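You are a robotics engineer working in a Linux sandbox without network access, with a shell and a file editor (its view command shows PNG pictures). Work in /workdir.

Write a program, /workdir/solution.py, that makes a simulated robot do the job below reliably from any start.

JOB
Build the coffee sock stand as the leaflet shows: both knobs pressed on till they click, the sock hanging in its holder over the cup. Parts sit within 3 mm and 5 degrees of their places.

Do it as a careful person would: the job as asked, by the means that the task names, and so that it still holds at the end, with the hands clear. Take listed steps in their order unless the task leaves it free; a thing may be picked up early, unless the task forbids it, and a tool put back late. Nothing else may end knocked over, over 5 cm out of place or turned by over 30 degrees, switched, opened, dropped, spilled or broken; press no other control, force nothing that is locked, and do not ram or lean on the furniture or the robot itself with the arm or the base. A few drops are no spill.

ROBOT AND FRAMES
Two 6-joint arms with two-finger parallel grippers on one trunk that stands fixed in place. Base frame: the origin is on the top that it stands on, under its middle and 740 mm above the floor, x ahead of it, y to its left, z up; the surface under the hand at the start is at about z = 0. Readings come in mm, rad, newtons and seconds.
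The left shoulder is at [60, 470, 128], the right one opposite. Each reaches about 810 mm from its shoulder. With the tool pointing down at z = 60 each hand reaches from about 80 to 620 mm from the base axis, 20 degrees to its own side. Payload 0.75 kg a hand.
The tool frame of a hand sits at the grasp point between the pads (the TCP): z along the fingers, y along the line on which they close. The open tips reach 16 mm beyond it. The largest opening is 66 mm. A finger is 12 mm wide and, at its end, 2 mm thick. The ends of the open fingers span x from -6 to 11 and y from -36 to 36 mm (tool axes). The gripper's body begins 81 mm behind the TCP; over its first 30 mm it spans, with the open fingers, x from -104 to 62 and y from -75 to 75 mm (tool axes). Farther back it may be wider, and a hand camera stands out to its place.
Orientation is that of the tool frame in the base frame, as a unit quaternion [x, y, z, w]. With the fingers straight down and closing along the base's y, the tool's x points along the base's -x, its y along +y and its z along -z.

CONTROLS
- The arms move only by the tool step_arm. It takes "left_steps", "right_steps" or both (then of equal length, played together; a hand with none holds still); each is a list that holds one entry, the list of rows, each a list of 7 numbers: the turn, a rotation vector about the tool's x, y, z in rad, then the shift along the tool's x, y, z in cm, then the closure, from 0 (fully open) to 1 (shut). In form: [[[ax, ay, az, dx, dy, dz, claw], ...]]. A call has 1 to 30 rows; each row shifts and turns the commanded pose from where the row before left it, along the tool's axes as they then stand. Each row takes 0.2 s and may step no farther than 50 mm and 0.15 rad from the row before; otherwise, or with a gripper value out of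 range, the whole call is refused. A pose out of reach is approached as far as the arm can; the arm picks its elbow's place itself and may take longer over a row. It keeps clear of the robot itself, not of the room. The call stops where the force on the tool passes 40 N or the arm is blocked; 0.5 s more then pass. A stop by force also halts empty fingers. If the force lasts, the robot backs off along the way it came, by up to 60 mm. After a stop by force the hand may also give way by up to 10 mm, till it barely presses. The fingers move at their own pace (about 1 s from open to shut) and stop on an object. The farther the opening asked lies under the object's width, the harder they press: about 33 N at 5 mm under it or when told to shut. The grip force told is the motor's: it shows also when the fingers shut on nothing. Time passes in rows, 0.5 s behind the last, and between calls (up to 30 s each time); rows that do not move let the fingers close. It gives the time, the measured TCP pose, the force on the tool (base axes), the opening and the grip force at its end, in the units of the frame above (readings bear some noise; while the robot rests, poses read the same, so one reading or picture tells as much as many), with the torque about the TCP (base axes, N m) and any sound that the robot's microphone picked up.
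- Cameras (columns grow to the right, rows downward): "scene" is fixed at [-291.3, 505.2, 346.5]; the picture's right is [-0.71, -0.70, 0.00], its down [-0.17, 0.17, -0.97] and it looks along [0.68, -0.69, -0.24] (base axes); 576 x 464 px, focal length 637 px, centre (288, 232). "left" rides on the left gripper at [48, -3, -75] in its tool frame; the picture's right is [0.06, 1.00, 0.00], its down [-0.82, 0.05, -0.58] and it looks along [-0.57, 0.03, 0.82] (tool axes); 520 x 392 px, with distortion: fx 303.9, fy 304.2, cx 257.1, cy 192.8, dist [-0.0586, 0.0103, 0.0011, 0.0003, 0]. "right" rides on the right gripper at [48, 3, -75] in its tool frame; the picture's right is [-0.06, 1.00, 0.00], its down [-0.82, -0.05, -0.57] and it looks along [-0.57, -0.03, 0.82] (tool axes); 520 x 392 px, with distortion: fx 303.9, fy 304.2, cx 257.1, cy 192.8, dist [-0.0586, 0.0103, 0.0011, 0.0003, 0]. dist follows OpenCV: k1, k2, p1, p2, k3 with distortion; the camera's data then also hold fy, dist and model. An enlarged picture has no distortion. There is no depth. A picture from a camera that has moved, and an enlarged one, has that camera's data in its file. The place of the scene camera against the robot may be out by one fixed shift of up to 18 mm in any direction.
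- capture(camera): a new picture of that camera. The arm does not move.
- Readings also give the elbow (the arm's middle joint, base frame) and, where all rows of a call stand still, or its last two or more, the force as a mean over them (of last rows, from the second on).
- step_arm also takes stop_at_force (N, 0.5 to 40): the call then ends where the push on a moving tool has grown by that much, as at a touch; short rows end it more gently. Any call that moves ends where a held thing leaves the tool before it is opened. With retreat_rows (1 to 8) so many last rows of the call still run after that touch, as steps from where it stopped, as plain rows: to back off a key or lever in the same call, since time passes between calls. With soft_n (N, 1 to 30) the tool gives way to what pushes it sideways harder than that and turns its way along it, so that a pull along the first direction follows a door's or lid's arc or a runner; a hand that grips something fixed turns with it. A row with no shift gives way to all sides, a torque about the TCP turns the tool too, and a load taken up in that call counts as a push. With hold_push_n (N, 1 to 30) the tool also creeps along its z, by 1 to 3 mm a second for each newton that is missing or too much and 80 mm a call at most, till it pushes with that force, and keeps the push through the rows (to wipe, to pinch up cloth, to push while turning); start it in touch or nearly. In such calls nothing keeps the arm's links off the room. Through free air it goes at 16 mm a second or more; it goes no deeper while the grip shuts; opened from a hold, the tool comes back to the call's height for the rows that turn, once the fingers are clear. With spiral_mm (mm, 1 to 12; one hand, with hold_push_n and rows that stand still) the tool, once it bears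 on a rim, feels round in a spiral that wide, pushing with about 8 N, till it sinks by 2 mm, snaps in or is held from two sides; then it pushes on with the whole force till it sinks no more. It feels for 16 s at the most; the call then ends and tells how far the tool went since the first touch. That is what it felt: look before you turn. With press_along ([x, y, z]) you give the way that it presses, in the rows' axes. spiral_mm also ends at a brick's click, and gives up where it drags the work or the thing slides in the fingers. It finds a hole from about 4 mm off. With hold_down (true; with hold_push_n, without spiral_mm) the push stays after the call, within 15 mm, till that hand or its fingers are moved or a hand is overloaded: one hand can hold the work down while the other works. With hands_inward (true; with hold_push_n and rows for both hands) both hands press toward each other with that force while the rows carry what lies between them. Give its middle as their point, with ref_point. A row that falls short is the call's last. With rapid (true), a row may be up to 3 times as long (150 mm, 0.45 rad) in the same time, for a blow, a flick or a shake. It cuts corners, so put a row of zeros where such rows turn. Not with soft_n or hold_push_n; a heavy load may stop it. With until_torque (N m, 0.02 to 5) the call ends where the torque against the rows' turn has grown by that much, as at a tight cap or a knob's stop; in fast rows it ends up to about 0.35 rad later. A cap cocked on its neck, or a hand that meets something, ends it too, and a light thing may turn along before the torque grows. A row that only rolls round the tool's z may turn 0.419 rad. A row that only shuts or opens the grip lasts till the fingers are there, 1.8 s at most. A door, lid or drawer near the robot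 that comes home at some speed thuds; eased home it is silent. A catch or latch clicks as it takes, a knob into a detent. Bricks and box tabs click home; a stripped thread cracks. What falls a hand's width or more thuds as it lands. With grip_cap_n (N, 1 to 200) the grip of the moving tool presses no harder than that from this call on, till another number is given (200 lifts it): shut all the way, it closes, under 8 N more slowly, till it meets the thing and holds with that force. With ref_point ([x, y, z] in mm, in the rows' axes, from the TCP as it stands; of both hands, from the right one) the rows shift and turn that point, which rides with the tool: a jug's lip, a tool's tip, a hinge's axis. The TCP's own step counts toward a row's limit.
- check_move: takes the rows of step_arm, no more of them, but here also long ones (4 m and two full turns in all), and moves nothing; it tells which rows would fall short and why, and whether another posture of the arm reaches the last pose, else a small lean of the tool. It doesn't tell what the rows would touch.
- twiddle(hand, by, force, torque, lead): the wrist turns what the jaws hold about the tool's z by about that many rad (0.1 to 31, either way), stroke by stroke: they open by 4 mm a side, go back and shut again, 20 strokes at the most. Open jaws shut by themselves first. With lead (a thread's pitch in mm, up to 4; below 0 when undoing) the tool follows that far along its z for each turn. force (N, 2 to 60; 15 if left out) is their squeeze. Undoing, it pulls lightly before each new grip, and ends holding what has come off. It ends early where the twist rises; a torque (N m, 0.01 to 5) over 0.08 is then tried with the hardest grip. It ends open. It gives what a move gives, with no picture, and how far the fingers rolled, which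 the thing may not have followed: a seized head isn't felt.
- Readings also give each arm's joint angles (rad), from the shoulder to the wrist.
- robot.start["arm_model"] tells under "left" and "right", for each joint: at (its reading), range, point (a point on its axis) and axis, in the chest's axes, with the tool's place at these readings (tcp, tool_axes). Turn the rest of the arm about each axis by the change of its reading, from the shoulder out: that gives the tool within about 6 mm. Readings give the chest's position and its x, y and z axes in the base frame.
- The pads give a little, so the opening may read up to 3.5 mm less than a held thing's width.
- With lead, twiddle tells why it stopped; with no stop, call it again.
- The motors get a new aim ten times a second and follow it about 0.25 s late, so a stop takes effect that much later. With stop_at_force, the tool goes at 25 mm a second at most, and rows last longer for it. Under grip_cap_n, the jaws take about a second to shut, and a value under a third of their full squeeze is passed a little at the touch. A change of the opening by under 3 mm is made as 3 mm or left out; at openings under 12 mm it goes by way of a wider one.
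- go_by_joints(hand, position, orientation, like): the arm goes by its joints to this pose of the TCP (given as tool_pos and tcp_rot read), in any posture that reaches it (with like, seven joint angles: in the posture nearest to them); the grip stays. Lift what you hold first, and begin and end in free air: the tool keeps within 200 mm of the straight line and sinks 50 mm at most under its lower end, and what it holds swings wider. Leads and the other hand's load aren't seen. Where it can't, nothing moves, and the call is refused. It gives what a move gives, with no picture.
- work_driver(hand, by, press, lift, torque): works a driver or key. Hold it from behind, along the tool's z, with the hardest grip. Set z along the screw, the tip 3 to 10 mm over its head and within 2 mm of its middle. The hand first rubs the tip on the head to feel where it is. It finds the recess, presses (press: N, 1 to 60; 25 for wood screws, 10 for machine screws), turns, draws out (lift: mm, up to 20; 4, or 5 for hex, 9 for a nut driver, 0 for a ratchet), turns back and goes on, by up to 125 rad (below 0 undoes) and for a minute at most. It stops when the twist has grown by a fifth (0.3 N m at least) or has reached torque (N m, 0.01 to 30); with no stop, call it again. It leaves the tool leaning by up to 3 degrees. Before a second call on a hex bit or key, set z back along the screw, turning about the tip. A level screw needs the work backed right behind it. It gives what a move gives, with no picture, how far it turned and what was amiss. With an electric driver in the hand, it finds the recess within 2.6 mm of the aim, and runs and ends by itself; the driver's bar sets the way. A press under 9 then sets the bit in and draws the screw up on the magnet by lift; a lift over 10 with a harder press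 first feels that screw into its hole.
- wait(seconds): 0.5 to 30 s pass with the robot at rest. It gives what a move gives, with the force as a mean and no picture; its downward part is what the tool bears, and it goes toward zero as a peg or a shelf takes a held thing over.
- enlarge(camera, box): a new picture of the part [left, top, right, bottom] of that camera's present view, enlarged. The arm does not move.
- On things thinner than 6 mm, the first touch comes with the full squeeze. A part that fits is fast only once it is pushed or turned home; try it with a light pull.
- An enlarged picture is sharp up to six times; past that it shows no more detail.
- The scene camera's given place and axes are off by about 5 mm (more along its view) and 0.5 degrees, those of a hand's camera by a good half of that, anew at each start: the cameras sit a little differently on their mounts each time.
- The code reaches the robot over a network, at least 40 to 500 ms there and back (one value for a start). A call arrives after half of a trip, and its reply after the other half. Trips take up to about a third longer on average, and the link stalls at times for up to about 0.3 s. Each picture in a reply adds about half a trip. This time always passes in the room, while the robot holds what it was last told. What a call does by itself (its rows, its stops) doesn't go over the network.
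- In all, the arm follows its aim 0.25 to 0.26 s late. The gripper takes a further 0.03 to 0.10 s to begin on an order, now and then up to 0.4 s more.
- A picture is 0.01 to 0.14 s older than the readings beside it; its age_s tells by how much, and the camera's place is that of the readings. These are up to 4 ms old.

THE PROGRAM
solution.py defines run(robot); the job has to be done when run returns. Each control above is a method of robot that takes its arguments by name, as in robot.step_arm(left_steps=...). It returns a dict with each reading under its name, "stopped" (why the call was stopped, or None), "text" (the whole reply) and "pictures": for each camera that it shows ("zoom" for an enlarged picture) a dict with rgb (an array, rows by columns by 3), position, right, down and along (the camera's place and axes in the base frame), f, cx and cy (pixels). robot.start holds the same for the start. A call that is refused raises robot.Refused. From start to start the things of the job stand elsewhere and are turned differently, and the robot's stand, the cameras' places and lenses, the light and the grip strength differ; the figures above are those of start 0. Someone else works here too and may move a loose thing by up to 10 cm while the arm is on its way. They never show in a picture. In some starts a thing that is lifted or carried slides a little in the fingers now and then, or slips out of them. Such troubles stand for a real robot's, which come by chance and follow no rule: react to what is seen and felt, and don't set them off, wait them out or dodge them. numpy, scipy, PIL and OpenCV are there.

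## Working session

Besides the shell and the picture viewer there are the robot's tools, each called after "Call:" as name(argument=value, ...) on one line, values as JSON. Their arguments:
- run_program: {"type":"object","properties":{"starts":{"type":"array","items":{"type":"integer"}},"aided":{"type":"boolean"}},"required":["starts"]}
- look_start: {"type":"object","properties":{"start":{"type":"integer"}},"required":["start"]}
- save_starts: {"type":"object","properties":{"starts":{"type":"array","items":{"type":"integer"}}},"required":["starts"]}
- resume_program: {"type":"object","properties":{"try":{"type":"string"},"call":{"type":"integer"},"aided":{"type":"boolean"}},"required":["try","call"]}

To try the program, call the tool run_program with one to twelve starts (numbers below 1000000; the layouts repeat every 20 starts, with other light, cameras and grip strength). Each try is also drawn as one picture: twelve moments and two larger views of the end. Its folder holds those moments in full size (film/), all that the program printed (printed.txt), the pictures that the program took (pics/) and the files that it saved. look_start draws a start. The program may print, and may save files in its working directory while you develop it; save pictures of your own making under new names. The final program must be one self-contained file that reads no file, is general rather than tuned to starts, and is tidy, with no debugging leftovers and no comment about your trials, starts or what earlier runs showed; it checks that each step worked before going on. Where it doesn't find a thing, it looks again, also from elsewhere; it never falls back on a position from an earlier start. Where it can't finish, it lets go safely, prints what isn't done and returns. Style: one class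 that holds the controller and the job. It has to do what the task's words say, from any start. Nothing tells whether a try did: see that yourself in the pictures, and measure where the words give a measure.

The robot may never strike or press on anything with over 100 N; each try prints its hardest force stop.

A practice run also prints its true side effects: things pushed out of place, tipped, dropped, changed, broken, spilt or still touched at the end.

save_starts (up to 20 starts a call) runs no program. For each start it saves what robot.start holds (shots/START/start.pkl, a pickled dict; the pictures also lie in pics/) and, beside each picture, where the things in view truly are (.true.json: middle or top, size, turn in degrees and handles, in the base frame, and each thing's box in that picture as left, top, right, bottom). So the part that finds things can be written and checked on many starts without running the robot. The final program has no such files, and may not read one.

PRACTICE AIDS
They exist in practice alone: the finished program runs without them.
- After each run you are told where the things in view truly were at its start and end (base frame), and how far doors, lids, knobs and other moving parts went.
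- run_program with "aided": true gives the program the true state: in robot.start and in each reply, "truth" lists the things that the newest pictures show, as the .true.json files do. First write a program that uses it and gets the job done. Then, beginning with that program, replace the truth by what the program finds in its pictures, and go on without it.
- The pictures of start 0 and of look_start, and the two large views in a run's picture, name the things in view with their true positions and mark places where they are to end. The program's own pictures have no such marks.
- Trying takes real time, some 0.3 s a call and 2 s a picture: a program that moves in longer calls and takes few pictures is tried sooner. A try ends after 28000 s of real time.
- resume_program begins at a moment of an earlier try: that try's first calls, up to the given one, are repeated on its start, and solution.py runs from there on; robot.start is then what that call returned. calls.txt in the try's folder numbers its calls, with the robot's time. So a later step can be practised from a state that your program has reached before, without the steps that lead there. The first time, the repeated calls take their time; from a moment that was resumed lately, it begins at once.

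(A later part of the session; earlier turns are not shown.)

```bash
                (self.sock, seat((0, 0, top + HOLDER_THICK), [self.holder], yaw=HANDLE_TURN, distance=260))]
EOF
sed -i 's|^OFFSET = np.radians|STAND_OFF = 60.0        # from where a hand goes straight for a thing, mm\nHOVER = 25.0            # how far a load keeps over what is to take it, mm\nOFFSET = np.radians|' src/50_core.py
python - <<'EOF'
h=open('harness.py').read()
a=h.index("    def send(s,arm"); b=h.index("    def state")
h=h[:a]+'''    def send(s,arm,aims,**o):
        try: super().send(arm,aims,**o)
        finally:
            r=s.reply; s.sent.append((arm.name,arm.aim.copy(),arm.read.copy(),arm.force.copy(),r[arm.name+'_wrist_torque'],chain(arm,arm.read)))
            extra=[(k,v) for k,v in r.items() if not k.startswith(('left','right','chest','time','truth','pictures','text','stopped'))]
            P('  #%d t%.0f %s %d %s'%(s.robot.n,r['time_s'],arm.name[0],len(aims),'<'.join([f.name for f in traceback.extract_stack()[::-1] if f.name not in('send','steer')][:1])),s.tool(arm)[:3,3],'lag',((arm.aim-arm.read)*1000).round().astype(int),'F',arm.force.round().astype(int),'w',arm.width,extra or '',o or '','STOP '+str(r['stopped']) if r['stopped'] else '')
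    def misfit(s,thing,seat):
        m=super().misfit(thing,seat); off=carry(s.where(thing),seat.keys)-carry(s.place(seat),seat.keys)
        P('MISFIT',thing.name,{k:round(float(v),1) for k,v in vars(m).items()},off.ravel()); return m
    def plan(s,thing,*a,**k):
        t=time.time(); p=super().plan(thing,*a,**k)
        if p.cost<np.inf:
            d=lambda T:'az %.0f dip %.0f'%(heading(T[:3,2]),np.degrees(np.arcsin(-T[2,2])))
            P('PLAN',thing.name,p.arm.name,'cost %.1f'%p.cost,d(a[0]@p.hold),arm_angles(p.arm,a[0]@p.hold),d(p.goal@p.hold),arm_angles(p.arm,p.goal@p.hold),'%.1fs'%(time.time()-t))
        else: P('PLAN',thing.name,'none','%.1fs'%(time.time()-t))
        return p
    def save(s,tag):
        d={k:v for k,v in vars(s).items() if k not in('robot','kept','sent','fit','reply')}
        pickle.dump(d,open('state_%s.pkl'%tag,'wb')); P('=== SAVED',tag,'call',s.robot.n)
'''+h[b:]
h=h.replace("s.kept=[]; super()","s.kept=[]; s.sent=[]; super()").replace("        if s.keep: pickle.dump(s.kept","        pickle.dump(s.sent,open('sent.pkl','wb'))\n        if s.keep: pickle.dump(s.kept")
h=h.replace("""'ok' if ok else 'FAIL',f.support,f.count,d.slack,getattr(f,'surprise',-1)),np.degrees(off[:3]),off[3:],'->',fmt(s.where(thing)),tr or '','%.1fs'%(time.time()-t))""","""'ok' if ok else 'FAIL',f.support,f.count,d.slack,getattr(f,'surprise',-1)),np.degrees(off[:3]),off[3:],'->',fmt(s.where(thing)),*['T(%d %d %d %d %d)'%(*c,y,tl) for c,y,tl in tr])""")
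h=h.replace("MEAS %s %s %s sup %.2f n %d slack %.1f sur %.0f off'%(s.robot.n,arm.name,","%s %s %s s%.2f n%d sl%.0f su%.0f'%(s.robot.n,arm.name[0].upper(),").replace("'(%.1f %.1f %.1f) yaw %.1f tilt %.1f'","'(%.1f %.1f %.1f) y%.1f t%.1f'")
open('harness.py','w').write(h)
EOF
cat > x_base.py <<'EOF'
def seed(s):
    T=truth_poses(s.robot.start['truth'])
    if abs(wrap(yaw_of(T['base'])-19))>90: T['base']=T['base']@pose(yaw=180)
    s.base=s.add('base',T['base']); s.posts=[s.add('post',p) for p in sorted(T['posts'],key=lambda p:p[1,3])]; s.knobs=[s.add('knob',p) for p in T['knobs']]
    s.cup=s.add('cup',T['cup']); s.holder=s.add('holder',T['holder']); s.sock=s.add('sock',T['sock'])
    s.boards=[T['pboard'],T['sboard']]
    s.floors+=[(POST_BOARD,T['pboard']),(SOCK_BOARD,T['sboard'])]
    far=max(carry(f,skin(sh))[:,0].max() for sh,f in [*s.floors[1:],(BASE,T['base'])])
    s.fixtures+=[(CAN,T['sock']),(RAILS,T['holder']),(LEAFLET,pose((far+15,0,0)))]+[(SOCKET,p) for p in T['posts']]
    for t in s.things: s.suppose(t,t.pose,slack=3,spin=5)
    for a in s.arms:
        s.measure_fingers(a,s.robot.start['pictures'][a.name])
    for a in s.arms:
        s.send(a,[arm_angles(a,x) for x in line(s.tool(a),shifted(s.tool(a),UP*40-direction(np.degrees(a.read[0]))*50),15)])
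        s.travel(a,a.rest)
    for a in s.arms:
        for daz in (-35,35):
            s.take_view(a,s.outline(s.base),[s.base],270,55,daz)
            p=s.picture(a); s.measure_fingers(a,p); s.measure(a,s.base,[p])
        s.travel(a,a.rest)
    s.state()
def move_base(s):
    b=s.base.pose; lo,hi=s.boards[1][1,3]+110,s.boards[0][1,3]-100; goal_y=(lo+hi)/2
    a=s.left if b[1,3]>0 else s.right
    dyaw=wrap(19-yaw_of(b),180); az=heading(b[:3,3]-a.shoulder)-dyaw/2
    s.set_width(a,28); s.travel(a,pose(b[:3,3]+UP*100+34.3*direction(az+90),tool_axes(az,90))); s.look(a,s.base); b=s.base.pose
    grip=pose(b[:3,3]+UP*(BASE_TOP+16.5)+34.3*direction(az+90),tool_axes(az,90))
    s.glide(a,shifted(grip,UP*10)); s.settle(a,shifted(grip,UP*7)); s.sink(a,s.tool(a)[2,3]-grip[2,3],4); s.set_width(a,0); s.relax(a)
    s.suppose(s.base,b,a,slack=2,spin=2); s.look(a,s.base)
    for goal in (pose(b[:3,3]+UP*5,b[:3,:3]),pose((235,goal_y,5),b[:3,:3]),pose((235,goal_y,5),yaw=yaw_of(b)+dyaw)):
        s.glide(a,goal@inverse(b)@grip,pace=12); s.suppose(s.base,s.where(s.base),a,slack=3,spin=10,lean=2,height=3); s.look(a,s.base)
    s.glide(a,shifted(s.tool(a),-UP*4))
    s.relax(a); s.suppose(s.base,pose(s.where(s.base)[:3,3]*[1,1,0],yaw=yaw_of(s.where(s.base))),slack=5,spin=5)
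    s.set_width(a,28); s.glide(a,shifted(s.tool(a),UP*70)); s.look(a,s.base); s.set_width(a,66); s.travel(a,a.rest)
def run(robot):
    s=Dev(robot)
    try:
        seed(s); move_base(s); s.steps=s.seats()
        for i,(t,seat) in enumerate(s.steps):
            s.save(i); s.install(t,seat)
    except Exception: P(traceback.format_exc()); print(traceback.format_exc()[-400:])
    s.finish()
EOF
cat > mk.sh <<'EOF'
cd /workdir/work; cat src/*.py harness.py "$@" > ../solution.py; python -c "compile(open('/workdir/solution.py').read(),'s','exec')"
EOF
sh mk.sh x_base.py; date
```

```text
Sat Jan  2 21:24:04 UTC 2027
```

Call:
run_program(starts=[8], aided=true)

```text
start 8: the program ran to its end; ended at 236 s after 168 calls; force stops 0; side effects: none; picture: runs/017_start8/film.png
truly, at the start (base frame, mm): sock stand base middle [278.0, -46.0, 18.0], turned 58.0 degrees; turned post middle [350.0, 245.0, 121.0], turned -90.0 degrees; turned post middle [350.0, 170.0, 121.0], turned -90.0 degrees; sock holder middle [244.0, -289.0, 26.0], turned -90.0 degrees; coffee sock middle [359.0, -278.0, 71.0], turned -90.0 degrees; little enamel cup middle [262.0, 168.0, 39.0], turned 105.0 degrees; post knob middle [225.0, 255.0, 24.0], turned -90.0 degrees; post knob middle [283.0, 255.0, 24.0], turned -90.0 degrees; post board middle [290.0, 190.0, 15.0], turned -90.0 degrees; sock board middle [299.0, -289.0, 55.0], turned -90.0 degrees; sock stand leaflet middle [630.0, -11.0, 133.0], turned -91.0 degrees
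truly, at the end (base frame, mm): sock stand base middle [226.0, -41.0, 18.0], turned 16.0 degrees; turned post middle [155.0, -62.0, 121.0], turned -135.0 degrees; turned post middle [299.0, -20.0, 121.0], turned -149.0 degrees; sock holder middle [244.0, -289.0, 26.0], turned -90.0 degrees; coffee sock middle [359.0, -278.0, 71.0], turned -90.0 degrees; little enamel cup middle [262.0, 168.0, 39.0], turned 105.0 degrees; post knob middle [225.0, 255.0, 24.0], turned -90.0 degrees; post knob middle [283.0, 255.0, 24.0], turned -90.0 degrees; post board middle [290.0, 190.0, 15.0], turned -90.0 degrees; sock board middle [299.0, -289.0, 55.0], turned -90.0 degrees
Traceback (most recent call last):
  File "solution.py", line 1346, in run
    s.save(i); s.install(t,seat)
               ~~~~~~~~~^^^^^^^^
  File "solution.py", line 1214, in install
    raise RuntimeError(f"no way to take the {thing.name} to its place")
RuntimeError: no way to take the cup to its place
```

```bash
cd /workdir; sed -n '/SAVED 0/,$p' runs/017_start8/log.txt | cut -c1-170 | head -130
```

```text
=== SAVED 0 call 42
  #43 t79 l 8 travel [278.4 216.9 231.7] lag [-4 19  3  2 -2 -4] F [2 0 4] w 66.0   
#44 L post ok s0.79 n238 sl15 su3 [-0.3 -0.7  0. ] [-2.1  1.8  1.1] -> (347.9 171.1 30.0) y-90.0 t0.2 T(350 170 121 -90 0)
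PLAN post left cost 0.3 az -0 dip 55 [-1.1 -1.4  1.6  0.6  1.1 -1.3] az -59 dip 55 [-1.1 -1.1  1.3  0.1  0.8 -0.2] 0.1s
  #45 t82 l 7 set_width [278.9 215.9 230.2] lag [-2 19 -2  1  2  0] F [ 2 -1  4] w 50.0   
  #46 t84 l 10 travel [310.5 172.5 250.8] lag [ -1  18 -12  -1  -4  -1] F [-2  6 -3] w 50.0   
#47 L post ok s0.93 n178 sl11 su2 [ 0.4 -0.5  0.1] [1.1 1.1 2.2] -> (347.6 171.1 30.2) y-90.3 t0.2 T(350 170 121 -90 0)
  #48 t86 l 4 glide [333.1 169.4 222. ] lag [ 3 16  4 -1 -1  6] F [ 0 -2  4] w 50.0   
#49 L post ok s0.92 n160 sl6 su1 [ 0.2 -0.2  0. ] [ 1.7  0.4 -0.3] -> (347.9 171.0 30.1) y-90.6 t0.2 T(350 170 121 -90 0)
  #50 t87 l 2 settle [334.  171.7 217.5] lag [ 6 16  6 -1 -8  5] F [ 0 -1  4] w 50.0   
  #51 t88 l 2 settle [335.2 171.2 215.5] lag [ 4 14  4 -4 -4  7] F [0 1 2] w 50.0   
  #52 t89 l 2 settle [335.9 170.6 217.3] lag [-1 14  3 -2  9  0] F [ 1 -3  3] w 50.0   
  #53 t90 l 2 settle [333.8 172.3 216.8] lag [ 1 14  3 -3  1  4] F [1 1 1] w 50.0   
  #54 t91 l 2 settle [334.7 171.9 217. ] lag [ 4 14  3 -3 -8  4] F [-1  0  2] w 50.0   
  #55 t92 l 2 settle [335.  170.8 217.2] lag [ 4 14  3 -3 -5  5] F [ 0 -1  3] w 50.0   
  #56 t93 l 2 settle [335.6 171.3 217.3] lag [ 2 14  3 -3  4  9] F [ 0 -1  3] w 50.0   
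  #57 t94 l 2 settle [335.2 171.2 217. ] lag [  2  14   3 -10   4   9] F [ 2 -2  2] w 50.0   
  #58 t96 l 5 glide [343.5 171.  204.6] lag [ 3 17  3 -6  0 11] F [ 0 -1  4] w 50.0   
  #59 t97 l 2 settle [345.  170.8 202.3] lag [ 4 14  7 -4 -6  8] F [ 0 -2  4] w 50.0   
  #60 t98 l 2 settle [345.3 171.3 202.1] lag [ 3 14  7 -2 -6  5] F [-1  1  3] w 50.0   
  #61 t99 l 2 settle [346.2 171.4 201.3] lag [ 0 14  4 -2  1  4] F [ 2 -1  4] w 50.0   
  #62 t100 l 2 settle [345.4 172.5 201.8] lag [-7 14  4  8  4 -3] F [1 1 0] w 50.0   
  #63 t101 l 2 settle [345.5 171.1 202.3] lag [-5 14  2  1 -1  0] F [ 1 -2  4] w 50.0   
  #64 t102 l 2 settle [345.5 171.1 202.3] lag [-5 14  2  1 -1 -4] F [ 1 -2  3] w 50.0   
  #65 t103 l 2 settle [345.5 171.1 202.3] lag [-5 14  2  1 -1 -6] F [ 0  3 -1] w 50.0   
  #66 t106 l 7 set_width [344.9 170.6 202.4] lag [-3 14  2  1 -1 -3] F [-1  3  1] w 25.8   
  #67 t107 l 3 relax [344.8 171.  201.8] lag [-2  9  0  0 -1  3] F [ 2 -4  3] w 25.8   
  #68 t109 l 7 glide [344.2 170.9 239.4] lag [ -2 -13 -18  -2  10   4] F [ 1  0 -4] w 25.6   
  #69 t110 l 2 glide [345.3 171.1 244.8] lag [ -2 -17 -12   0   3  -2] F [ 0 -1 -5] w 25.6   
#70 L post ok s0.86 n117 sl20 su3 [0.1 0.7 0. ] [ 0.8  0.4 -2.3] -> (348.5 171.8 71.5) y-90.3 t0.4 T(351 170 164 -89 0)
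  #71 t114 l 15 travel [296.7 -14.7 253. ] lag [ -2   9  -5 -11 -11   4] F [-4  8 -4] w 25.6   
#72 L post ok s0.68 n93 sl8 su1 [0.1 0.  0. ] [ 0.4 -0.4 -0.6] -> (301.1 -18.8 79.7) y-149.0 t0.7 T(299 -21 171 -148 1)
  #73 t118 r 13 travel [ 234.1 -142.4  135.8] lag [ -4  19   7  14  -8 -12] F [0 1 4] w 66.0   
#74 L base FAIL s0.00 n0 sl13 su-1 [0. 0. 0.] [0. 0. 0.] -> (225.9 -40.3 -0.1) y16.0 t0.1 T(226 -41 18 16 0)
#74 L base FAIL s0.00 n0 sl23 su-1 [0. 0. 0.] [0. 0. 0.] -> (225.9 -40.3 -0.1) y16.0 t0.1 T(226 -41 18 16 0)
#75 R base ok s0.88 n353 sl8 su1 [-0.1 -0.3 -0.4] [1.1 0.3 0.7] -> (225.9 -40.4 -0.0) y15.7 t0.1 T(226 -41 18 16 0)
#75 R post ok s1.00 n138 sl11 su0 [-0.1 -0.1 -0. ] [-1.4 -1.3 -0.3] -> (300.4 -20.1 79.4) y-149.0 t0.8 T(299 -21 171 -148 1)
  #76 t120 l 6 glide [295.1 -16.4 233.3] lag [ 3 14  5 -8 -7  5] F [ 1 -1  4] w 25.6   
  #77 t121 l 2 settle [295.5 -17.3 232.2] lag [ 3 12  3 -8 -3  9] F [ 1 -2  4] w 25.6   
  #78 t122 l 2 settle [295.8 -16.8 232. ] lag [ 1 12  3 -4 -5 -1] F [-2  4 -1] w 25.6   
  #79 t123 l 2 settle [295.8 -16.8 232. ] lag [ 1 12  3 -4 -5  1] F [0 1 1] w 25.6   
  #80 t124 l 2 settle [295.8 -16.8 231.1] lag [ 1 12  0 -4 -2  3] F [ 1 -2  2] w 25.6   
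  #81 t125 l 2 settle [295.8 -16.8 231.1] lag [ 1 12  0 -4 -2 -6] F [-1  3 -1] w 25.6   
#82 R post ok s0.86 n227 sl7 su6 [ 1.  -0.4  0.1] [-1.8 -3.4  0.8] -> (298.4 -22.0 56.8) y-150.0 t0.3 T(298 -22 149 -149 1)
  #83 t126 l 2 settle [295.  -16.6 228.3] lag [ 5 10  0 -4  0 -2] F [-2  2 -1] w 25.6   
  #84 t128 l 2 settle [296.2 -16.  228.3] lag [  7  10   0  -6 -11   2] F [-3  4 -2] w 25.6   
  #85 t129 l 2 settle [298.7 -16.6 229.5] lag [ 2 10  0 -2 -6  2] F [-1  1  2] w 25.6   
  #86 t130 l 2 settle [298.6 -16.6 229.5] lag [ 2 10  0 -8  5  2] F [ 1 -1  2] w 25.6   
  #87 t131 l 2 settle [298.3 -15.9 229. ] lag [ 2 10  0 -8  5 -6] F [ 1 -2  2] w 25.6   
#88 R post ok s0.84 n222 sl6 su2 [ 0.6 -0.2 -0.1] [-2.  -2.9  1.7] -> (298.3 -20.9 55.5) y-148.7 t0.6 T(300 -21 148 -148 1)
  #89 t132 l 2 settle [297.7 -16.  228.7] lag [ 2 10  0 -8  3  9] F [0 0 1] w 25.6   
  #90 t133 l 2 settle [297.2 -15.6 228.4] lag [ 2 10  0 -6  0  3] F [-2  2 -1] w 25.6   
  #91 t134 l 2 settle [297.2 -15.6 228.4] lag [  2  10   0  -6 -11   3] F [-2  2 -1] w 25.6   
  #92 t135 l 2 settle [298.2 -16.6 229.4] lag [ 2 10  0 -9 -8  3] F [0 0 4] w 25.6   
  #93 t136 l 2 settle [298.2 -16.6 229.4] lag [ 2 10  0 -9  2  0] F [0 0 1] w 25.6   
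  #94 t137 l 2 settle [298.4 -16.2 229.3] lag [ 0 10  0 -4  4  1] F [ 0 -1  1] w 25.6   
  #95 t138 l 2 settle [298.4 -16.2 229.3] lag [ 0 10  0 -4  6  1] F [ 0 -1  2] w 25.6   
  #96 t139 l 2 settle [298.4 -15.2 228.6] lag [ 0 10  0 -6  2  1] F [0 3 0] w 25.6   
  #97 t140 l 2 settle [298.9 -15.5 227.8] lag [ 0  8  0 -8 -6  0] F [0 1 1] w 25.6   
#98 R post ok s0.85 n224 sl6 su2 [ 0.5 -0.3 -0.1] [-1.6 -2.9  2.3] -> (298.4 -20.1 54.8) y-148.3 t0.8 T(300 -20 147 -147 1)
MISFIT post {'beside': 0.9, 'over': 24.8, 'lean': 0.8, 'spin': 0.0} [ 0.1 -0.9 24.8]
  #99 t142 l 4 sink [298.9 -17.2 224.4] lag [ 0 11  0 -6 -2  0] F [-1  4 -1] w 25.6   
  #100 t143 l 4 sink [299.7 -17.9 219.7] lag [ 0 14  0 -9 -1  1] F [-1 -1  2] w 25.6   
  #101 t145 l 4 sink [300.2 -18.8 213.7] lag [ 0 11  0 -9 -1  1] F [-2  2  0] w 25.6   
#102 R post ok s0.94 n235 sl6 su1 [-0.2  0.2  0.1] [-1.5 -2.   1.3] -> (297.7 -20.0 40.6) y-148.2 t1.8 T(301 -21 132 -147 2)
MISFIT post {'beside': 1.0, 'over': 10.6, 'lean': 1.8, 'spin': 0.0} [-0.9 -0.6 10.6]
  #103 t146 l 4 glide [295.1 -17.9 203.5] lag [  0 -17  13  -7  -9   8] F [ 3 -9  5] w 25.6   
MISFIT post {'beside': 1.5, 'over': 0.1, 'lean': 0.4, 'spin': 0.0} [-0.2 -1.4  0.1]
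  #104 t148 l 4 sink [294.9 -18.5 203.1] lag [  2   7   6 -12   3  12] F [1 0 3] w 25.6   
  #105 t149 l 4 sink [294.9 -18.4 203.1] lag [  2  10   6 -12   3  12] F [ 2 -1  3] w 25.6   
  #106 t151 l 4 sink [295.2 -18.2 203. ] lag [ 0 13  6 -7  3  1] F [ 1 -3 10] w 25.6   
#107 R post ok s0.90 n234 sl6 su7 [-0.3  1.1 -0. ] [-2.3  0.3  0.6] -> (297.2 -21.1 30.1) y-150.1 t0.2 T(299 -21 121 -149 1)
  #108 t152 l 3 relax [294.7 -17.7 203.2] lag [ 0  9  5 -3  3  1] F [ 2 -6 10] w 25.6   
  #109 t154 l 7 set_width [294.7 -17.1 202. ] lag [ 0  9  2 -5  3  1] F [ 1 -1  2] w 49.6   
  #110 t156 l 7 glide [278.6  11.9 245. ] lag [ -1 -22   5 -11   3   4] F [ 4 -8  1] w 49.6   
#111 R post ok s0.90 n232 sl9 su2 [-1.1  0.8  0. ] [-1.2 -2.  -0. ] -> (297.9 -19.8 29.9) y-149.3 t0.4 T(299 -20 121 -149 0)
  #112 t160 r 13 travel [ 222.5 -307.2  326.4] lag [ 0 -3 -6 -4  0  4] F [ 0  1 -5] w 66.0   
  #113 t163 l 14 travel [220.4 310.5 332.2] lag [-12  -1   3   5   4 -10] F [ 3 -5  5] w 49.6   
=== SAVED 1 call 113
  #114 t165 l 6 travel [286.2 301.3 231.8] lag [-12  17   5   8  -2 -17] F [-1 -1  4] w 49.6   
#115 L post ok s0.79 n245 sl14 su3 [-0.5 -0.6  0. ] [-2.   0.3  1.2] -> (348.0 245.8 30.0) y-89.9 t0.2 T(350 245 121 -90 0)
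PLAN post left cost 0.0 az -45 dip 55 [-0.6 -1.7  1.9 -0.1  0.7  0.2] az -89 dip 55 [-1.4 -1.1  1.3 -0.2  0.8  0.3] 0.1s
  #116 t168 l 7 set_width [286.8 301.3 231.7] lag [-12  17   5   8  -2 -17] F [-1  0  4] w 49.6   
  #117 t170 l 7 travel [319.7 269.2 249.2] lag [ -9  -7   4  15  -5 -15] F [ 6 -4  4] w 49.6   
#118 L post ok s0.93 n182 sl9 su2 [-0.5 -0.9  0. ] [ 2.7 -1.2  1.3] -> (347.9 245.9 30.1) y-89.8 t0.3 T(350 245 121 -90 0)
  #119 t171 l 4 glide [338.2 257.4 223.1] lag [-17  13   8  20  -6 -24] F [1 0 4] w 49.6   
#120 L post ok s0.94 n165 sl6 su2 [-0.4 -0.6  0. ] [ 2.9 -1.6 -0.5] -> (348.3 245.7 30.0) y-89.8 t0.4 T(350 245 121 -90 0)
  #121 t173 l 3 settle [336.6 254.4 214.2] lag [-10  13   1  15  -2 -16] F [2 0 4] w 49.6   
  #122 t174 l 2 settle [337.5 255.8 214. ] lag [-10  13 -16  15  -2 -18] F [-3  3 -3] w 49.6   
  #123 t175 l 2 settle [339.  254.7 218. ] lag [-10  13 -12  15  -4 -20] F [-3  2 -3] w 49.6   
  #124 t176 l 2 settle [338.6 254.8 218.7] lag [-10  13  -8  15   0 -23] F [-4  4 -4] w 49.6   
  #125 t177 l 2 settle [338.7 254.7 218. ] lag [-10  16  -8  15   3 -20] F [-3  3 -2] w 49.6   
  #126 t178 l 2 settle [337.8 254.5 217.7] lag [-11  16  -8  22   3 -25] F [-5  2 -2] w 49.6   
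  #127 t179 l 2 settle [338.7 256.4 217.2] lag [-10  16  -8  11   1 -15] F [-3  3 -3] w 49.6   
  #128 t180 l 2 settle [337.1 253.8 217.7] lag [-11  16  -8  20   1 -23] F [-2  1  0] w 49.6   
  #129 t181 l 2 settle [339.1 256.8 217.3] lag [-11  16  -8  13   1 -15] F [-2  3 -3] w 49.6   
  #130 t182 l 2 settle [337.5 254.4 217.6] lag [-11  16  -8  14   1 -13] F [-1  2  0] w 49.6   
  #131 t184 l 5 glide [344.9 248.7 204.5] lag [ -8  19 -10   9  -3 -14] F [-4  4 -2] w 49.6   
  #132 t185 l 2 settle [346.2 247.3 200.8] lag [ -8  15  -9   9  -5 -15] F [-4  4 -2] w 49.6   
  #133 t186 l 2 settle [345.5 246.8 200.7] lag [ -8  15 -15  15   9 -11] F [-4  3 -2] w 49.6   
  #134 t187 l 2 settle [346.4 249.2 200. ] lag [ -8  14 -19  11  11  -8] F [-3  4 -4] w 49.6   
  #135 t188 l 2 settle [345.7 246.1 204.2] lag [ -8  14 -13  14   5 -17] F [-5  2 -3] w 49.6   
  #136 t189 l 3 settle [347.2 249.1 203.8] lag [-16  14 -11  24   4 -30] F [-5  4 -4] w 49.6   
  #137 t190 l 2 settle [346.2 245.2 204.5] lag [ -9  14   5  13   0 -10] F [0 0 4] w 49.6   
  #138 t191 l 2 settle [346.  247.4 201.8] lag [ -5  14   4  13   0 -15] F [ 0 -1  4] w 49.6   
  #139 t192 l 2 settle [346.  247.4 201.8] lag [ -5  14   4  13   0 -11] F [-1 -1  2] w 49.6   
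  #140 t193 l 2 settle [345.6 248.3 200.3] lag [ -9  14   0  20   0 -20] F [ 1 -2  3] w 49.6   
  #141 t195 l 3 settle [346.  248.1 200.8] lag [ -7  14   0  14  -5 -19] F [ 0 -1  1] w 49.6   
  #142 t197 l 7 set_width [346.3 248.7 200.7] lag [ -7  14   0   9  -5 -12] F [-1  0  1] w 25.6   
  #143 t198 l 3 relax [347.1 248.7 201.3] lag [ -9   9   0  19  -1 -22] F [ 2 -1  4] w 25.6   
  #144 t200 l 7 glide [345.3 249.9 239.3] lag [ -9  -9 -18  19   7 -23] F [ 0  0 -5] w 25.6   
#145 L post ok s0.84 n120 sl20 su1 [-1.  -0.3  0. ] [ 1.9 -4.2 -0. ] -> (347.7 245.3 68.1) y-89.9 t0.7 T(349 246 159 -90 1)
  #146 t205 l 18 travel [154.3 -54.5 246.6] lag [ -2  15 -17 -12  -5   3] F [-3  9 -4] w 25.6   
#147 L post ok s0.83 n118 sl8 su2 [0.6 0.1 0.1] [-0.1  0.5 -0.9] -> (156.8 -56.6 74.9) y-133.6 t1.0 T(156 -59 166 -134 1)
  #148 t209 r 14 travel [ 137.1 -160.   109.6] lag [  0  15   4  20   2 -12] F [1 1 4] w 66.0   
#149 L base FAIL s0.00 n0 sl11 su-1 [0. 0. 0.] [0. 0. 0.] -> (226.6 -38.9 -0.0) y15.8 t0.1 T(226 -41 18 16 0)
#149 L base FAIL s0.00 n0 sl22 su-1 [0. 0. 0.] [0. 0. 0.] -> (226.6 -38.9 -0.0) y15.8 t0.1 T(226 -41 18 16 0)
#150 R base ok s0.87 n355 sl8 su1 [-0.1  0.1  0.4] [ 0.5 -0.4 -1.5] -> (226.9 -39.0 -0.1) y16.0 t0.1 T(226 -41 18 16 0)
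#150 R post ok s0.94 n165 sl9 su4 [ 1.4 -0.9  0.1] [ 0.4 -3.5  1.9] -> (158.1 -56.7 75.3) y-133.8 t1.3 T(156 -59 166 -134 1)
  #151 t211 l 5 glide [154.4 -57.2 231.3] lag [  5  12   5 -17 -10   3] F [ 0 -2  4] w 25.6   
#152 R post ok s0.88 n216 sl6 su6 [ 1.4 -0.4  0.1] [-0.7 -2.5  1.9] -> (155.4 -61.1 59.9) y-134.3 t0.4 T(155 -62 151 -135 0)
MISFIT post {'beside': 1.9, 'over': 30.2, 'lean': 0.4, 'spin': 0.0} [ 0.6 -1.9 30.2]
  #153 t212 l 4 sink [155.6 -58.3 224.5] lag [  3  16  -5 -16   2   6] F [0 0 3] w 25.6   
  #154 t214 l 4 sink [155.6 -58.7 218.2] lag [  3  16  -5 -16  -2   6] F [-2  4  0] w 25.6   
  #155 t215 l 4 sink [156.2 -60.6 210. ] lag [  3  10  -5 -16   2   5] F [-1  6 -2] w 25.6   
#156 R post ok s0.90 n227 sl6 su2 [0.2 0.1 0. ] [-1.  -3.4  2.4] -> (155.3 -59.6 39.1) y-134.0 t1.8 T(155 -63 130 -134 1)
MISFIT post {'beside': 0.6, 'over': 9.4, 'lean': 1.8, 'spin': 0.0} [ 0.1 -0.   9.5]
  #157 t217 l 4 glide [155.4 -56.7 202.6] lag [  5 -15   9 -23  -8  17] F [  1 -10   5] w 25.6   
MISFIT post {'beside': 0.8, 'over': 1.5, 'lean': 0.3, 'spin': 0.0} [ 0.1 -0.7  1.5]
  #158 t218 l 4 sink [155.1 -57.3 201.6] lag [  5  10   2 -19   4  15] F [ 0 -3  5] w 25.6   
```

```bash
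cd /workdir/work; ls; wc -l src/*.py; cat mk.sh; cat src/10_geom.py src/20_shapes.py src/25_parts.py
```

```text
calib.py
dev.py
fits.pkl
g.png
g2.png
grid.py
harness.py
kin.pkl
list.py
m_left0.png
m_left1.png
m_right0.png
m_right1.png
m_scene0.png
m_scene1.png
meas.py
meas2.py
mini.py
mk.sh
mont.py
rect0.png
rect1.png
rect2.png
rect3.png
shapes_par.py
src
t1.py
t10.py
t11.py
t2.py
t3.py
t4.py
t5.py
t6.py
t7.py
t8.py
t9.py
x_base.py
x_cal.py
x_fric.py
x_grip.py
x_post.py
   92 src/10_geom.py
  174 src/20_shapes.py
  104 src/25_parts.py
  224 src/30_vision.py
  140 src/40_arm.py
  323 src/50_core.py
   82 src/70_hands.py
   92 src/80_job.py
 1231 total
cd /workdir/work; cat src/*.py harness.py "$@" > ../solution.py; python -c "compile(open('/workdir/solution.py').read(),'s','exec')"
from itertools import combinations
from types import SimpleNamespace as Bag

import cv2
import numpy as np
from scipy.linalg import block_diag
from scipy.spatial.transform import Rotation

# ---------------------------------------------------------------------------
# Poses: 4 x 4 matrices, in mm
# ---------------------------------------------------------------------------

UP = np.array([0.0, 0.0, 1.0])


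def unit(v):
    return v / np.maximum(np.linalg.norm(v, axis=-1, keepdims=True), 1e-12)


def turn(vector):
    return cv2.Rodrigues(np.asarray(vector, float))[0]


def turn_vector(matrix):
    return Rotation.from_matrix(matrix[:3, :3]).as_rotvec()


def pose(place=(0, 0, 0), axes=None, yaw=0.0):
    result = np.eye(4)
    result[:3, :3] = turn(UP * np.radians(yaw)) if axes is None else axes
    result[:3, 3] = place
    return result


def inverse(frame):
    return pose(-frame[:3, :3].T @ frame[:3, 3], frame[:3, :3].T)


def carry(frame, points):
    return np.asarray(points, float) @ frame[:3, :3].T + frame[:3, 3]


def shifted(frame, shift):
    return pose(frame[:3, 3] + shift, frame[:3, :3])


def turned(frame, vector, pivot):
    spin = turn(vector)
    return pose(pivot + spin @ (frame[:3, 3] - pivot), spin @ frame[:3, :3])


def wrap(degrees, period=360.0):
    return (degrees + period / 2) % period - period / 2


def heading(vector):
    return np.degrees(np.arctan2(vector[1], vector[0]))


def yaw_of(frame):
    return heading(frame[:3, 0])


def tilt_of(frame):
    return np.degrees(np.arccos(np.clip(frame[2, 2], -1, 1)))


def turn_between(a, b):
    """The shortest turn that takes direction a to direction b."""
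    axis = np.cross(a, b)
    return unit(axis) * np.arctan2(np.linalg.norm(axis), a @ b)


def upright(frame):
    return turned(frame, turn_between(frame[:3, 2], UP), frame[:3, 3])


def around(point, radius):
    return point + radius * np.vstack([np.eye(3), -np.eye(3)])


def direction(azimuth, dip=0.0):
    a, d = np.radians([azimuth, dip])
    return np.array([np.cos(a) * np.cos(d), np.sin(a) * np.cos(d), -np.sin(d)])


def tool_axes(azimuth, dip):
    """Fingers pointing along the azimuth and dipping so far, closing level."""
    y, z = direction(azimuth + 90), direction(azimuth, dip)
    return np.column_stack([np.cross(y, z), y, z])


# ---------------------------------------------------------------------------
# Shapes: unions of turned profiles and drilled blocks, with a paint on each face
# ---------------------------------------------------------------------------

(NONE, ORANGE, BLUE, YELLOW, BROWN, SIDE, DARK, RED, CLOTH, ENAMEL, LINING, STEEL, BOARD,
 BLACK, TAN, GREY) = range(16)


def lathe(rows, frame=None, edges=True):
    """Rows are (radius, height, paint of the face up to the next row), the solid to the left."""
    rows = np.array(rows, float)
    return Bag(kind="lathe", r=rows[:, 0], z=rows[:, 1], paint=rows[:-1, 2].astype(int),
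               frame=np.eye(4) if frame is None else frame, edges=edges)


def block(low, high, paints, holes=(), edges=True, taper=None):
    """Paints are those of the faces across x, y and z; holes are (x, y, radius).
    With taper, the top face spans that ((x, y), (x, y)) instead."""
    ends = np.array([low, high], float)
    spans = (ends, ends if taper is None else np.array(taper, float))
    corners = np.array([[[(spans[k][i, 0], spans[k][j, 1], ends[k, 2]) for k in (0, 1)]
                         for j in (0, 1)] for i in (0, 1)])
    faces = np.array([np.take(corners, side, axis) for axis in range(3) for side in (0, 1)])
    middles = faces.mean((1, 2))
    normals = unit(np.cross(faces[:, 1, 1] - faces[:, 0, 0], faces[:, 1, 0] - faces[:, 0, 1]))
    normals *= np.sign(np.sum(normals * (middles - middles.mean(0)), 1))[:, None]
    return Bag(kind="block", corners=corners, normals=normals, levels=np.sum(normals * middles, 1),
               paint=np.repeat(np.broadcast_to(paints, 3), 2), holes=holes, frame=np.eye(4), edges=edges)


def rod(start, end, radius, paint, edges=True):
    start, end = np.array(start, float), np.array(end, float)
    length = np.linalg.norm(end - start)
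    frame = pose(start, turn(turn_between(UP, unit(end - start))))
    return lathe([(0, 0, paint), (radius, 0, paint), (radius, length, paint), (0, length, paint)],
                 frame, edges)


def cast_lathe(part, eye, rays):
    r0, r1, z0, z1 = part.r[:-1], part.r[1:], part.z[:-1], part.z[1:]
    flat = np.abs(z1 - z0) < 1e-6
    slope = (r1 - r0) / np.where(flat, 1, z1 - z0)
    dx, dy, dz = rays[:, 0:1], rays[:, 1:2], rays[:, 2:3] + 1e-12
    at_eye = r0 + slope * (eye[2] - z0)
    a = dx * dx + dy * dy - (slope * dz) ** 2 + 1e-12
    b = eye[0] * dx + eye[1] * dy - at_eye * slope * dz
    square = b * b - a * (eye[0] ** 2 + eye[1] ** 2 - at_eye ** 2)
    root = np.sqrt(np.maximum(square, 0))
    depth = (z0 - eye[2]) / dz
    out = np.hypot(eye[0] + depth * dx, eye[1] + depth * dy)
    depth = np.where(flat & (depth > 0) & ((out - r0) * (out - r1) <= 0), depth, np.inf)
    for t in ((-b - root) / a, (-b + root) / a):
        z = eye[2] + t * dz
        hit = ~flat & (square > 0) & (t > 0) & ((z - z0) * (z - z1) <= 0)
        depth = np.where(hit, np.minimum(depth, t), depth)
    return depth.min(1), part.paint[depth.argmin(1)]


def cast_block(part, eye, rays):
    slope = rays @ part.normals.T + 1e-12
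    t = (part.levels - part.normals @ eye) / slope
    near = np.where(slope < 0, t, -1e6)
    depth, face = near.max(1), near.argmax(1)
    hit = (depth < np.where(slope > 0, t, np.inf).min(1)) & (depth > 0)
    spot = eye + depth[:, None] * rays
    for x, y, radius in part.holes:
        hit &= np.hypot(spot[:, 0] - x, spot[:, 1] - y) > radius
    return np.where(hit, depth, np.inf), part.paint[face]


def cast(bodies, eye, rays):
    """Depth and paint of what each ray meets first among the (shape, pose) pairs."""
    depth, paint = np.full(len(rays), np.inf), np.full(len(rays), NONE)
    for shape, frame in bodies:
        for part in shape:
            back = inverse(frame @ part.frame)
            caster = cast_lathe if part.kind == "lathe" else cast_block
            d, p = caster(part, carry(back, eye), rays @ back[:3, :3].T)
            nearer = d < depth
            depth, paint = np.where(nearer, d, depth), np.where(nearer, p, paint)
    return depth, paint


def lathe_edges(part, eye, gap):
    points, tangents = [], []
    faces = unit(np.column_stack([np.diff(part.z), -np.diff(part.r)]))
    away, bearing = np.hypot(eye[0], eye[1]), np.arctan2(eye[1], eye[0])
    for i, (r, z) in enumerate(zip(part.r, part.z)):
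        if r < 0.5:
            continue
        angle = np.linspace(0, 2 * np.pi, int(np.clip(2 * np.pi * r / gap, 16, 160)), False)
        beside = [j for j in (i - 1, i) if 0 <= j < len(faces)]
        facing = np.array([faces[j, 0] * (away * np.cos(angle - bearing) - r)
                           + faces[j, 1] * (eye[2] - z) > 0 for j in beside])
        if len(beside) == 2:
            painted = part.paint[i - 1] != part.paint[i]
            angle = angle[facing.any(0) if painted else facing[0] != facing[1]]
        points.append(np.column_stack([r * np.cos(angle), r * np.sin(angle), z + 0 * angle]))
        tangents.append(np.column_stack([-np.sin(angle), np.cos(angle), 0 * angle]))
    for j, (out, up) in enumerate(faces):
        length = np.hypot(part.r[j + 1] - part.r[j], part.z[j + 1] - part.z[j])
        cosine = (out * part.r[j] - up * (eye[2] - part.z[j])) / (out * away + 1e-9)
        if out < 0.05 or abs(cosine) >= 1 or length < 1:
            continue
        count = int(np.ceil(length / gap))
        share = (np.arange(count)[:, None] + 0.5) / count
        for angle in bearing + np.arccos(cosine) * np.array([-1, 1]):
            a, b = (np.array([part.r[k] * np.cos(angle), part.r[k] * np.sin(angle), part.z[k]])
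                    for k in (j, j + 1))
            points.append(a + share * (b - a))
            tangents.append(np.tile(unit(b - a), (count, 1)))
    return np.vstack(points), np.vstack(tangents)


def block_edges(part, eye, gap):
    points, tangents = [np.zeros((0, 3))], [np.zeros((0, 3))]
    facing = (part.normals @ eye > part.levels).reshape(3, 2)
    for axis, u, v in ((0, 1, 2), (1, 2, 0), (2, 0, 1)):
        for i, j in ((0, 0), (0, 1), (1, 0), (1, 1)):
            if facing[u, i] or facing[v, j]:
                a, b = part.corners.transpose(u, v, axis, 3)[i, j]
                count = int(np.ceil(np.linalg.norm(b - a) / (1.5 * gap)))
                points.append(np.linspace(a, b, 2 * count + 1)[1::2])
                tangents.append(np.tile(unit(b - a), (count, 1)))
    return np.vstack(points), np.vstack(tangents)


def shape_edges(shape, frame, eye, gap):
    """Points and tangents on the outlines and paint borders of a shape, as seen from the eye."""
    points, tangents = [], []
    for part in shape:
        if part.edges:
            place = frame @ part.frame
            finder = lathe_edges if part.kind == "lathe" else block_edges
            p, t = finder(part, carry(inverse(place), eye), gap)
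            points.append(carry(place, p))
            tangents.append(t @ place[:3, :3].T)
    return np.vstack(points), np.vstack(tangents)


def skin(shape, gap=12.0):
    """Points spread over the surface of a shape."""
    points = []
    for part in shape:
        if part.kind == "block":
            shares = [np.linspace(0, 1, 2 + int(size // gap)) for size in np.ptp(part.corners, axis=(0, 1, 2))]
            grid = np.stack(np.meshgrid(*shares), -1).reshape(-1, 3)
            grid = grid[np.any(grid % 1 == 0, 1)]
            local = np.einsum("ni,nj,nk,ijkc->nc", *(np.column_stack([1 - g, g]) for g in grid.T), part.corners)
        else:
            along = np.cumsum([0, *np.hypot(np.diff(part.r), np.diff(part.z))])
            stops = np.linspace(0, along[-1], 2 + int(along[-1] // (gap / 2)))
            local = np.array([(r * np.cos(a), r * np.sin(a), z)
                              for r, z in zip(np.interp(stops, along, part.r), np.interp(stops, along, part.z))
                              for a in np.linspace(0, 2 * np.pi, 1 + int(2 * np.pi * r // gap), False) + z])
        points.append(carry(part.frame, local))
    return np.vstack(points)


def distances(shape, frame, points):
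    """How far each point at least is from a shape; a turned part counts as its enclosing tube."""
    nearest = np.full(len(points), np.inf)
    for part in shape:
        local = carry(inverse(frame @ part.frame), points)
        if part.kind == "block":
            away = (part.normals @ local.T - part.levels[:, None]).max(0)
        else:
            r, z = np.hypot(local[:, 0], local[:, 1]), local[:, 2]
            away = np.max([r - part.r.max(), (part.r.min() or -np.inf) - r,
                           z - part.z.max(), part.z.min() - z], 0)
        nearest = np.minimum(nearest, away)
    return nearest


# The kit. Each part's origin is in the middle of the face that it rests on when built in.
SPAN = 75.0             # from the middle of the base or the holder to a hole
BASE_TOP = 30.0
POST_SHOULDER = 175.0
PIN = 25.0
TENON = 18.0
HOLDER_THICK = 12.0
BOARD_TOP = 10.0
HANDLE_TURN = -65.0     # how the leaflet turns both handles from the line of the posts


def band(radius, low, high, paint):
    return [(radius, low - 0.01, paint), (radius + 0.2, low, paint), (radius + 0.2, high, paint),
            (radius, high + 0.01, ORANGE)]


POST = [lathe([(0, -TENON, ORANGE), (5.4, -TENON, ORANGE), (6.9, 1.7 - TENON, ORANGE), (6.9, 0, ORANGE)]),
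        lathe([(0, 0, ORANGE), (13, 0, ORANGE), *band(13, 7, 14.1, BLUE), (13, 19.3, ORANGE), (9.7, 27.6, ORANGE),
               (12.5, 51, ORANGE), *band(12.5, 84.4, 91.6, YELLOW), (12.5, 124, ORANGE), (9.7, 147.4, ORANGE),
               (13, 155.8, ORANGE), *band(13, 161.3, 168.4, BLUE), (13, 175, ORANGE), (0, 175, ORANGE)]),
        lathe([(5.8, 175, ORANGE), (5.8, 197, ORANGE), (4, 200, ORANGE), (0, 200, ORANGE)])]
BASE = [block((-99.5, -59.4, 1.5), (99.5, 59.4, BASE_TOP), (BROWN, SIDE, BROWN), [(-SPAN, 0, 7.1), (SPAN, 0, 7.1)]),
        lathe([(38.15, 30, YELLOW), (38.15, 35.4, YELLOW), (37.5, 36.1, YELLOW), (31.6, 36.1, YELLOW),
               (30.4, 34.9, YELLOW), (30.4, 30, YELLOW)]),
        *(lathe([(7.1, 30, DARK), (7.1, 10, DARK), (0, 10, DARK)], pose((x, 0, 0))) for x in (-SPAN, SPAN))]
HOLDER = [lathe([(34.1, 0.2, ORANGE), (48.6, 0.2, ORANGE), (48.6, 11.3, ORANGE), (48.1, 11.8, ORANGE),
                 (35.6, 11.8, ORANGE), (34.1, 10.3, ORANGE), (34.1, 0.2, ORANGE)]),
          block((44, -16.4, 0.2), (93.5, 16.4, 11.8), ORANGE, [(SPAN, 0, 7)]),
          block((-93.5, -16.4, 0.2), (-44, 16.4, 11.8), ORANGE, [(-SPAN, 0, 7)]),
          *(lathe([(7, 11.8, NONE), (7, 0.2, NONE)], pose((x, 0, 0))) for x in (-SPAN, SPAN))]
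KNOB = [lathe([(0, 0, RED), (13, 0, RED), (13, 15, RED), (12, 22.1, RED), (8.2, 25.5, RED), (0, 27.3, RED)])]
EAR = [(28, 0, 49.9), (41, 0, 48.1), (51, 0, 45.3), (57.5, 0, 38.2), (59, 0, 30.6),
       (57.5, 0, 23), (51, 0, 16), (41, 0, 13.1), (28, 0, 11.4)]
CUP = [lathe([(0, 0, ENAMEL), (26, 0, ENAMEL), (29, 3, ENAMEL), (29, 57.2, ENAMEL), (28.2, 58, ENAMEL),
              (26.5, 58, ENAMEL), (26, 57.4, LINING), (26, 3, LINING), (0, 3, LINING)]),
       *(rod(a, b, 5.1, ENAMEL) for a, b in zip(EAR, EAR[1:]))]
SOCK = [lathe([(0, -97, CLOTH), (5, -97, CLOTH), (13.6, -80, CLOTH), (25.8, -45, CLOTH), (29.5, 0, LINING),
               (27.6, 0, LINING), (23.8, -45, LINING), (0, -90, LINING)]),
        lathe([(27.6, 0, CLOTH), (36.3, 0, CLOTH), (38, 1.7, CLOTH), (38, 4.3, CLOTH), (36.3, 6, CLOTH),
               (31, 6, CLOTH), (27.6, 2.6, LINING), (27.6, 0, LINING)]),
        lathe([(0, 0, ORANGE), (5, 0, ORANGE), (6, 1, ORANGE), (6.9, 47, ORANGE), (5.9, 48, ORANGE), (0, 48, ORANGE)],
              pose((53, 0, 11.4), turn([0, np.pi / 2, 0])))]

# What the parts come on, and the room.
SOCKET = [lathe([(13.8, -20, TAN), (13.8, 0, TAN), (0, 0, TAN)])]
RAILS = [block((x - 7, -32, -10), (x + 7, 32, 0), TAN) for x in (-58, 58)]
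CAN = [lathe([(37.5, -100, STEEL), (37.5, 0, STEEL), (35, 0, STEEL), (35, -100, STEEL)])]
POST_BOARD = [block((-100, -100, 0), (100, 100, BOARD_TOP), BOARD)]
SOCK_BOARD = [block((-110, -110, 0), (110, 110, BOARD_TOP), BOARD)]
TABLE = [block((-500, -900, -50), (1000, 900, 0), NONE)]
MAST = [rod((0, 0, 0), (0, 0, 900), 50, NONE)]
LEAFLET = [block((0, -500, 0), (250, 500, 280), NONE, taper=((120, -500), (250, 500)))]

# The gripper, in tool axes.
OPEN_WIDTH = 66.0
PALM = [block((-20, -75, -112), (20, 75, -81), GREY), block((-34, -75, -114), (34, 75, -100), GREY),
        block((-36, -18, -150), (20, 18, -114), GREY), block((20, -12, -95), (63, 12, -73), GREY),
        block((-107, -22, -150), (-36, 22, -103), GREY)]


def fingers(width):
    def span(side, inner, outer):
        return sorted([side * (width / 2 + inner), side * (width / 2 + outer)])

    tips, roots = [], []
    for side in (-1, 1):
        (a, b), (c, d) = span(side, 7, 29), span(side, -0.5, 1)
        tips.append(block((-26.9, a, -50), (22.1, b, 16), GREY, taper=((-1.3, c), (8.7, d))))
        roots.append(block((-28, a, -81), (28, b, -50), GREY, edges=False))
    return tips + roots


def grasp(point, axes, bite, cost=0.0):
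    """A hold with the finger tips reaching bite mm past this point of a part."""
    return Bag(pose=pose(point, axes) @ pose((-2.5, 0, bite - 16)), cost=cost)


AROUND = range(0, 360, 15)

# width: the opening on the part; opening: the one to go for it; lift: how far it has to rise to
# come free; entry: how far over its place it first meets what takes it; spins: turns that look alike.
KINDS = {
    "base": Bag(shape=BASE, width=7.5, opening=28.0, lift=4.0, spins=(0, 180),
                grasps=[grasp(34.3 * direction(a) + 33 * UP, tool_axes(a + side, 90), 2.5)
                        for a in AROUND for side in (-90, 90)]),
    "post": Bag(shape=POST, width=26.0, opening=50.0, lift=TENON + 25, entry=TENON, spins=AROUND,
                grasps=[grasp(165 * UP, tool_axes(a, dip), 9, abs(dip - 55) / 30)
                        for a in AROUND for dip in (70, 55, 40, 25)]),
    "cup": Bag(shape=CUP, width=58.0, opening=OPEN_WIDTH, lift=35.0, entry=6.0, spins=(0,),
               grasps=[grasp(42 * UP, tool_axes(a + side, dip), 10, abs(a) / 60)
                       for a in range(-45, 46, 15) for side in (0, 180) for dip in (35, 45, 55, 70, 90)]),
    "holder": Bag(shape=HOLDER, width=14.5, opening=34.0, lift=30.0, entry=PIN, spins=(0, 180),
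                  grasps=[grasp(41.4 * direction(a + half) + 6 * UP, tool_axes(a + side, dip), bite, (7 - bite) / 2)
                          for a in (38, 55, 72, 90, 108, 125, 142) for half in (0, 180) for side in (-90, 90)
                          for dip in (105, 90, 75, 60, 45) for bite in (7, 2)]),
    "knob": Bag(shape=KNOB, width=26.0, opening=44.0, lift=30.0, entry=PIN - HOLDER_THICK, spins=AROUND,
                grasps=[grasp(10 * UP, tool_axes(a, dip), 4, abs(dip - 60) / 40)
                        for a in AROUND for dip in (90, 75, 60, 45)]),
    "sock": Bag(shape=SOCK, width=12.5, opening=36.0, lift=125.0, entry=97.0, spins=(0,),
                grasps=[grasp((68, 0, 11.4), turn([np.radians(roll), 0, 0]) @ tool_axes(a, dip), 9, abs(roll) / 60)
                        for a in (0, 180) for dip in (50, 65, 80, 95, 110) for roll in range(-45, 46, 15)]),
}
```

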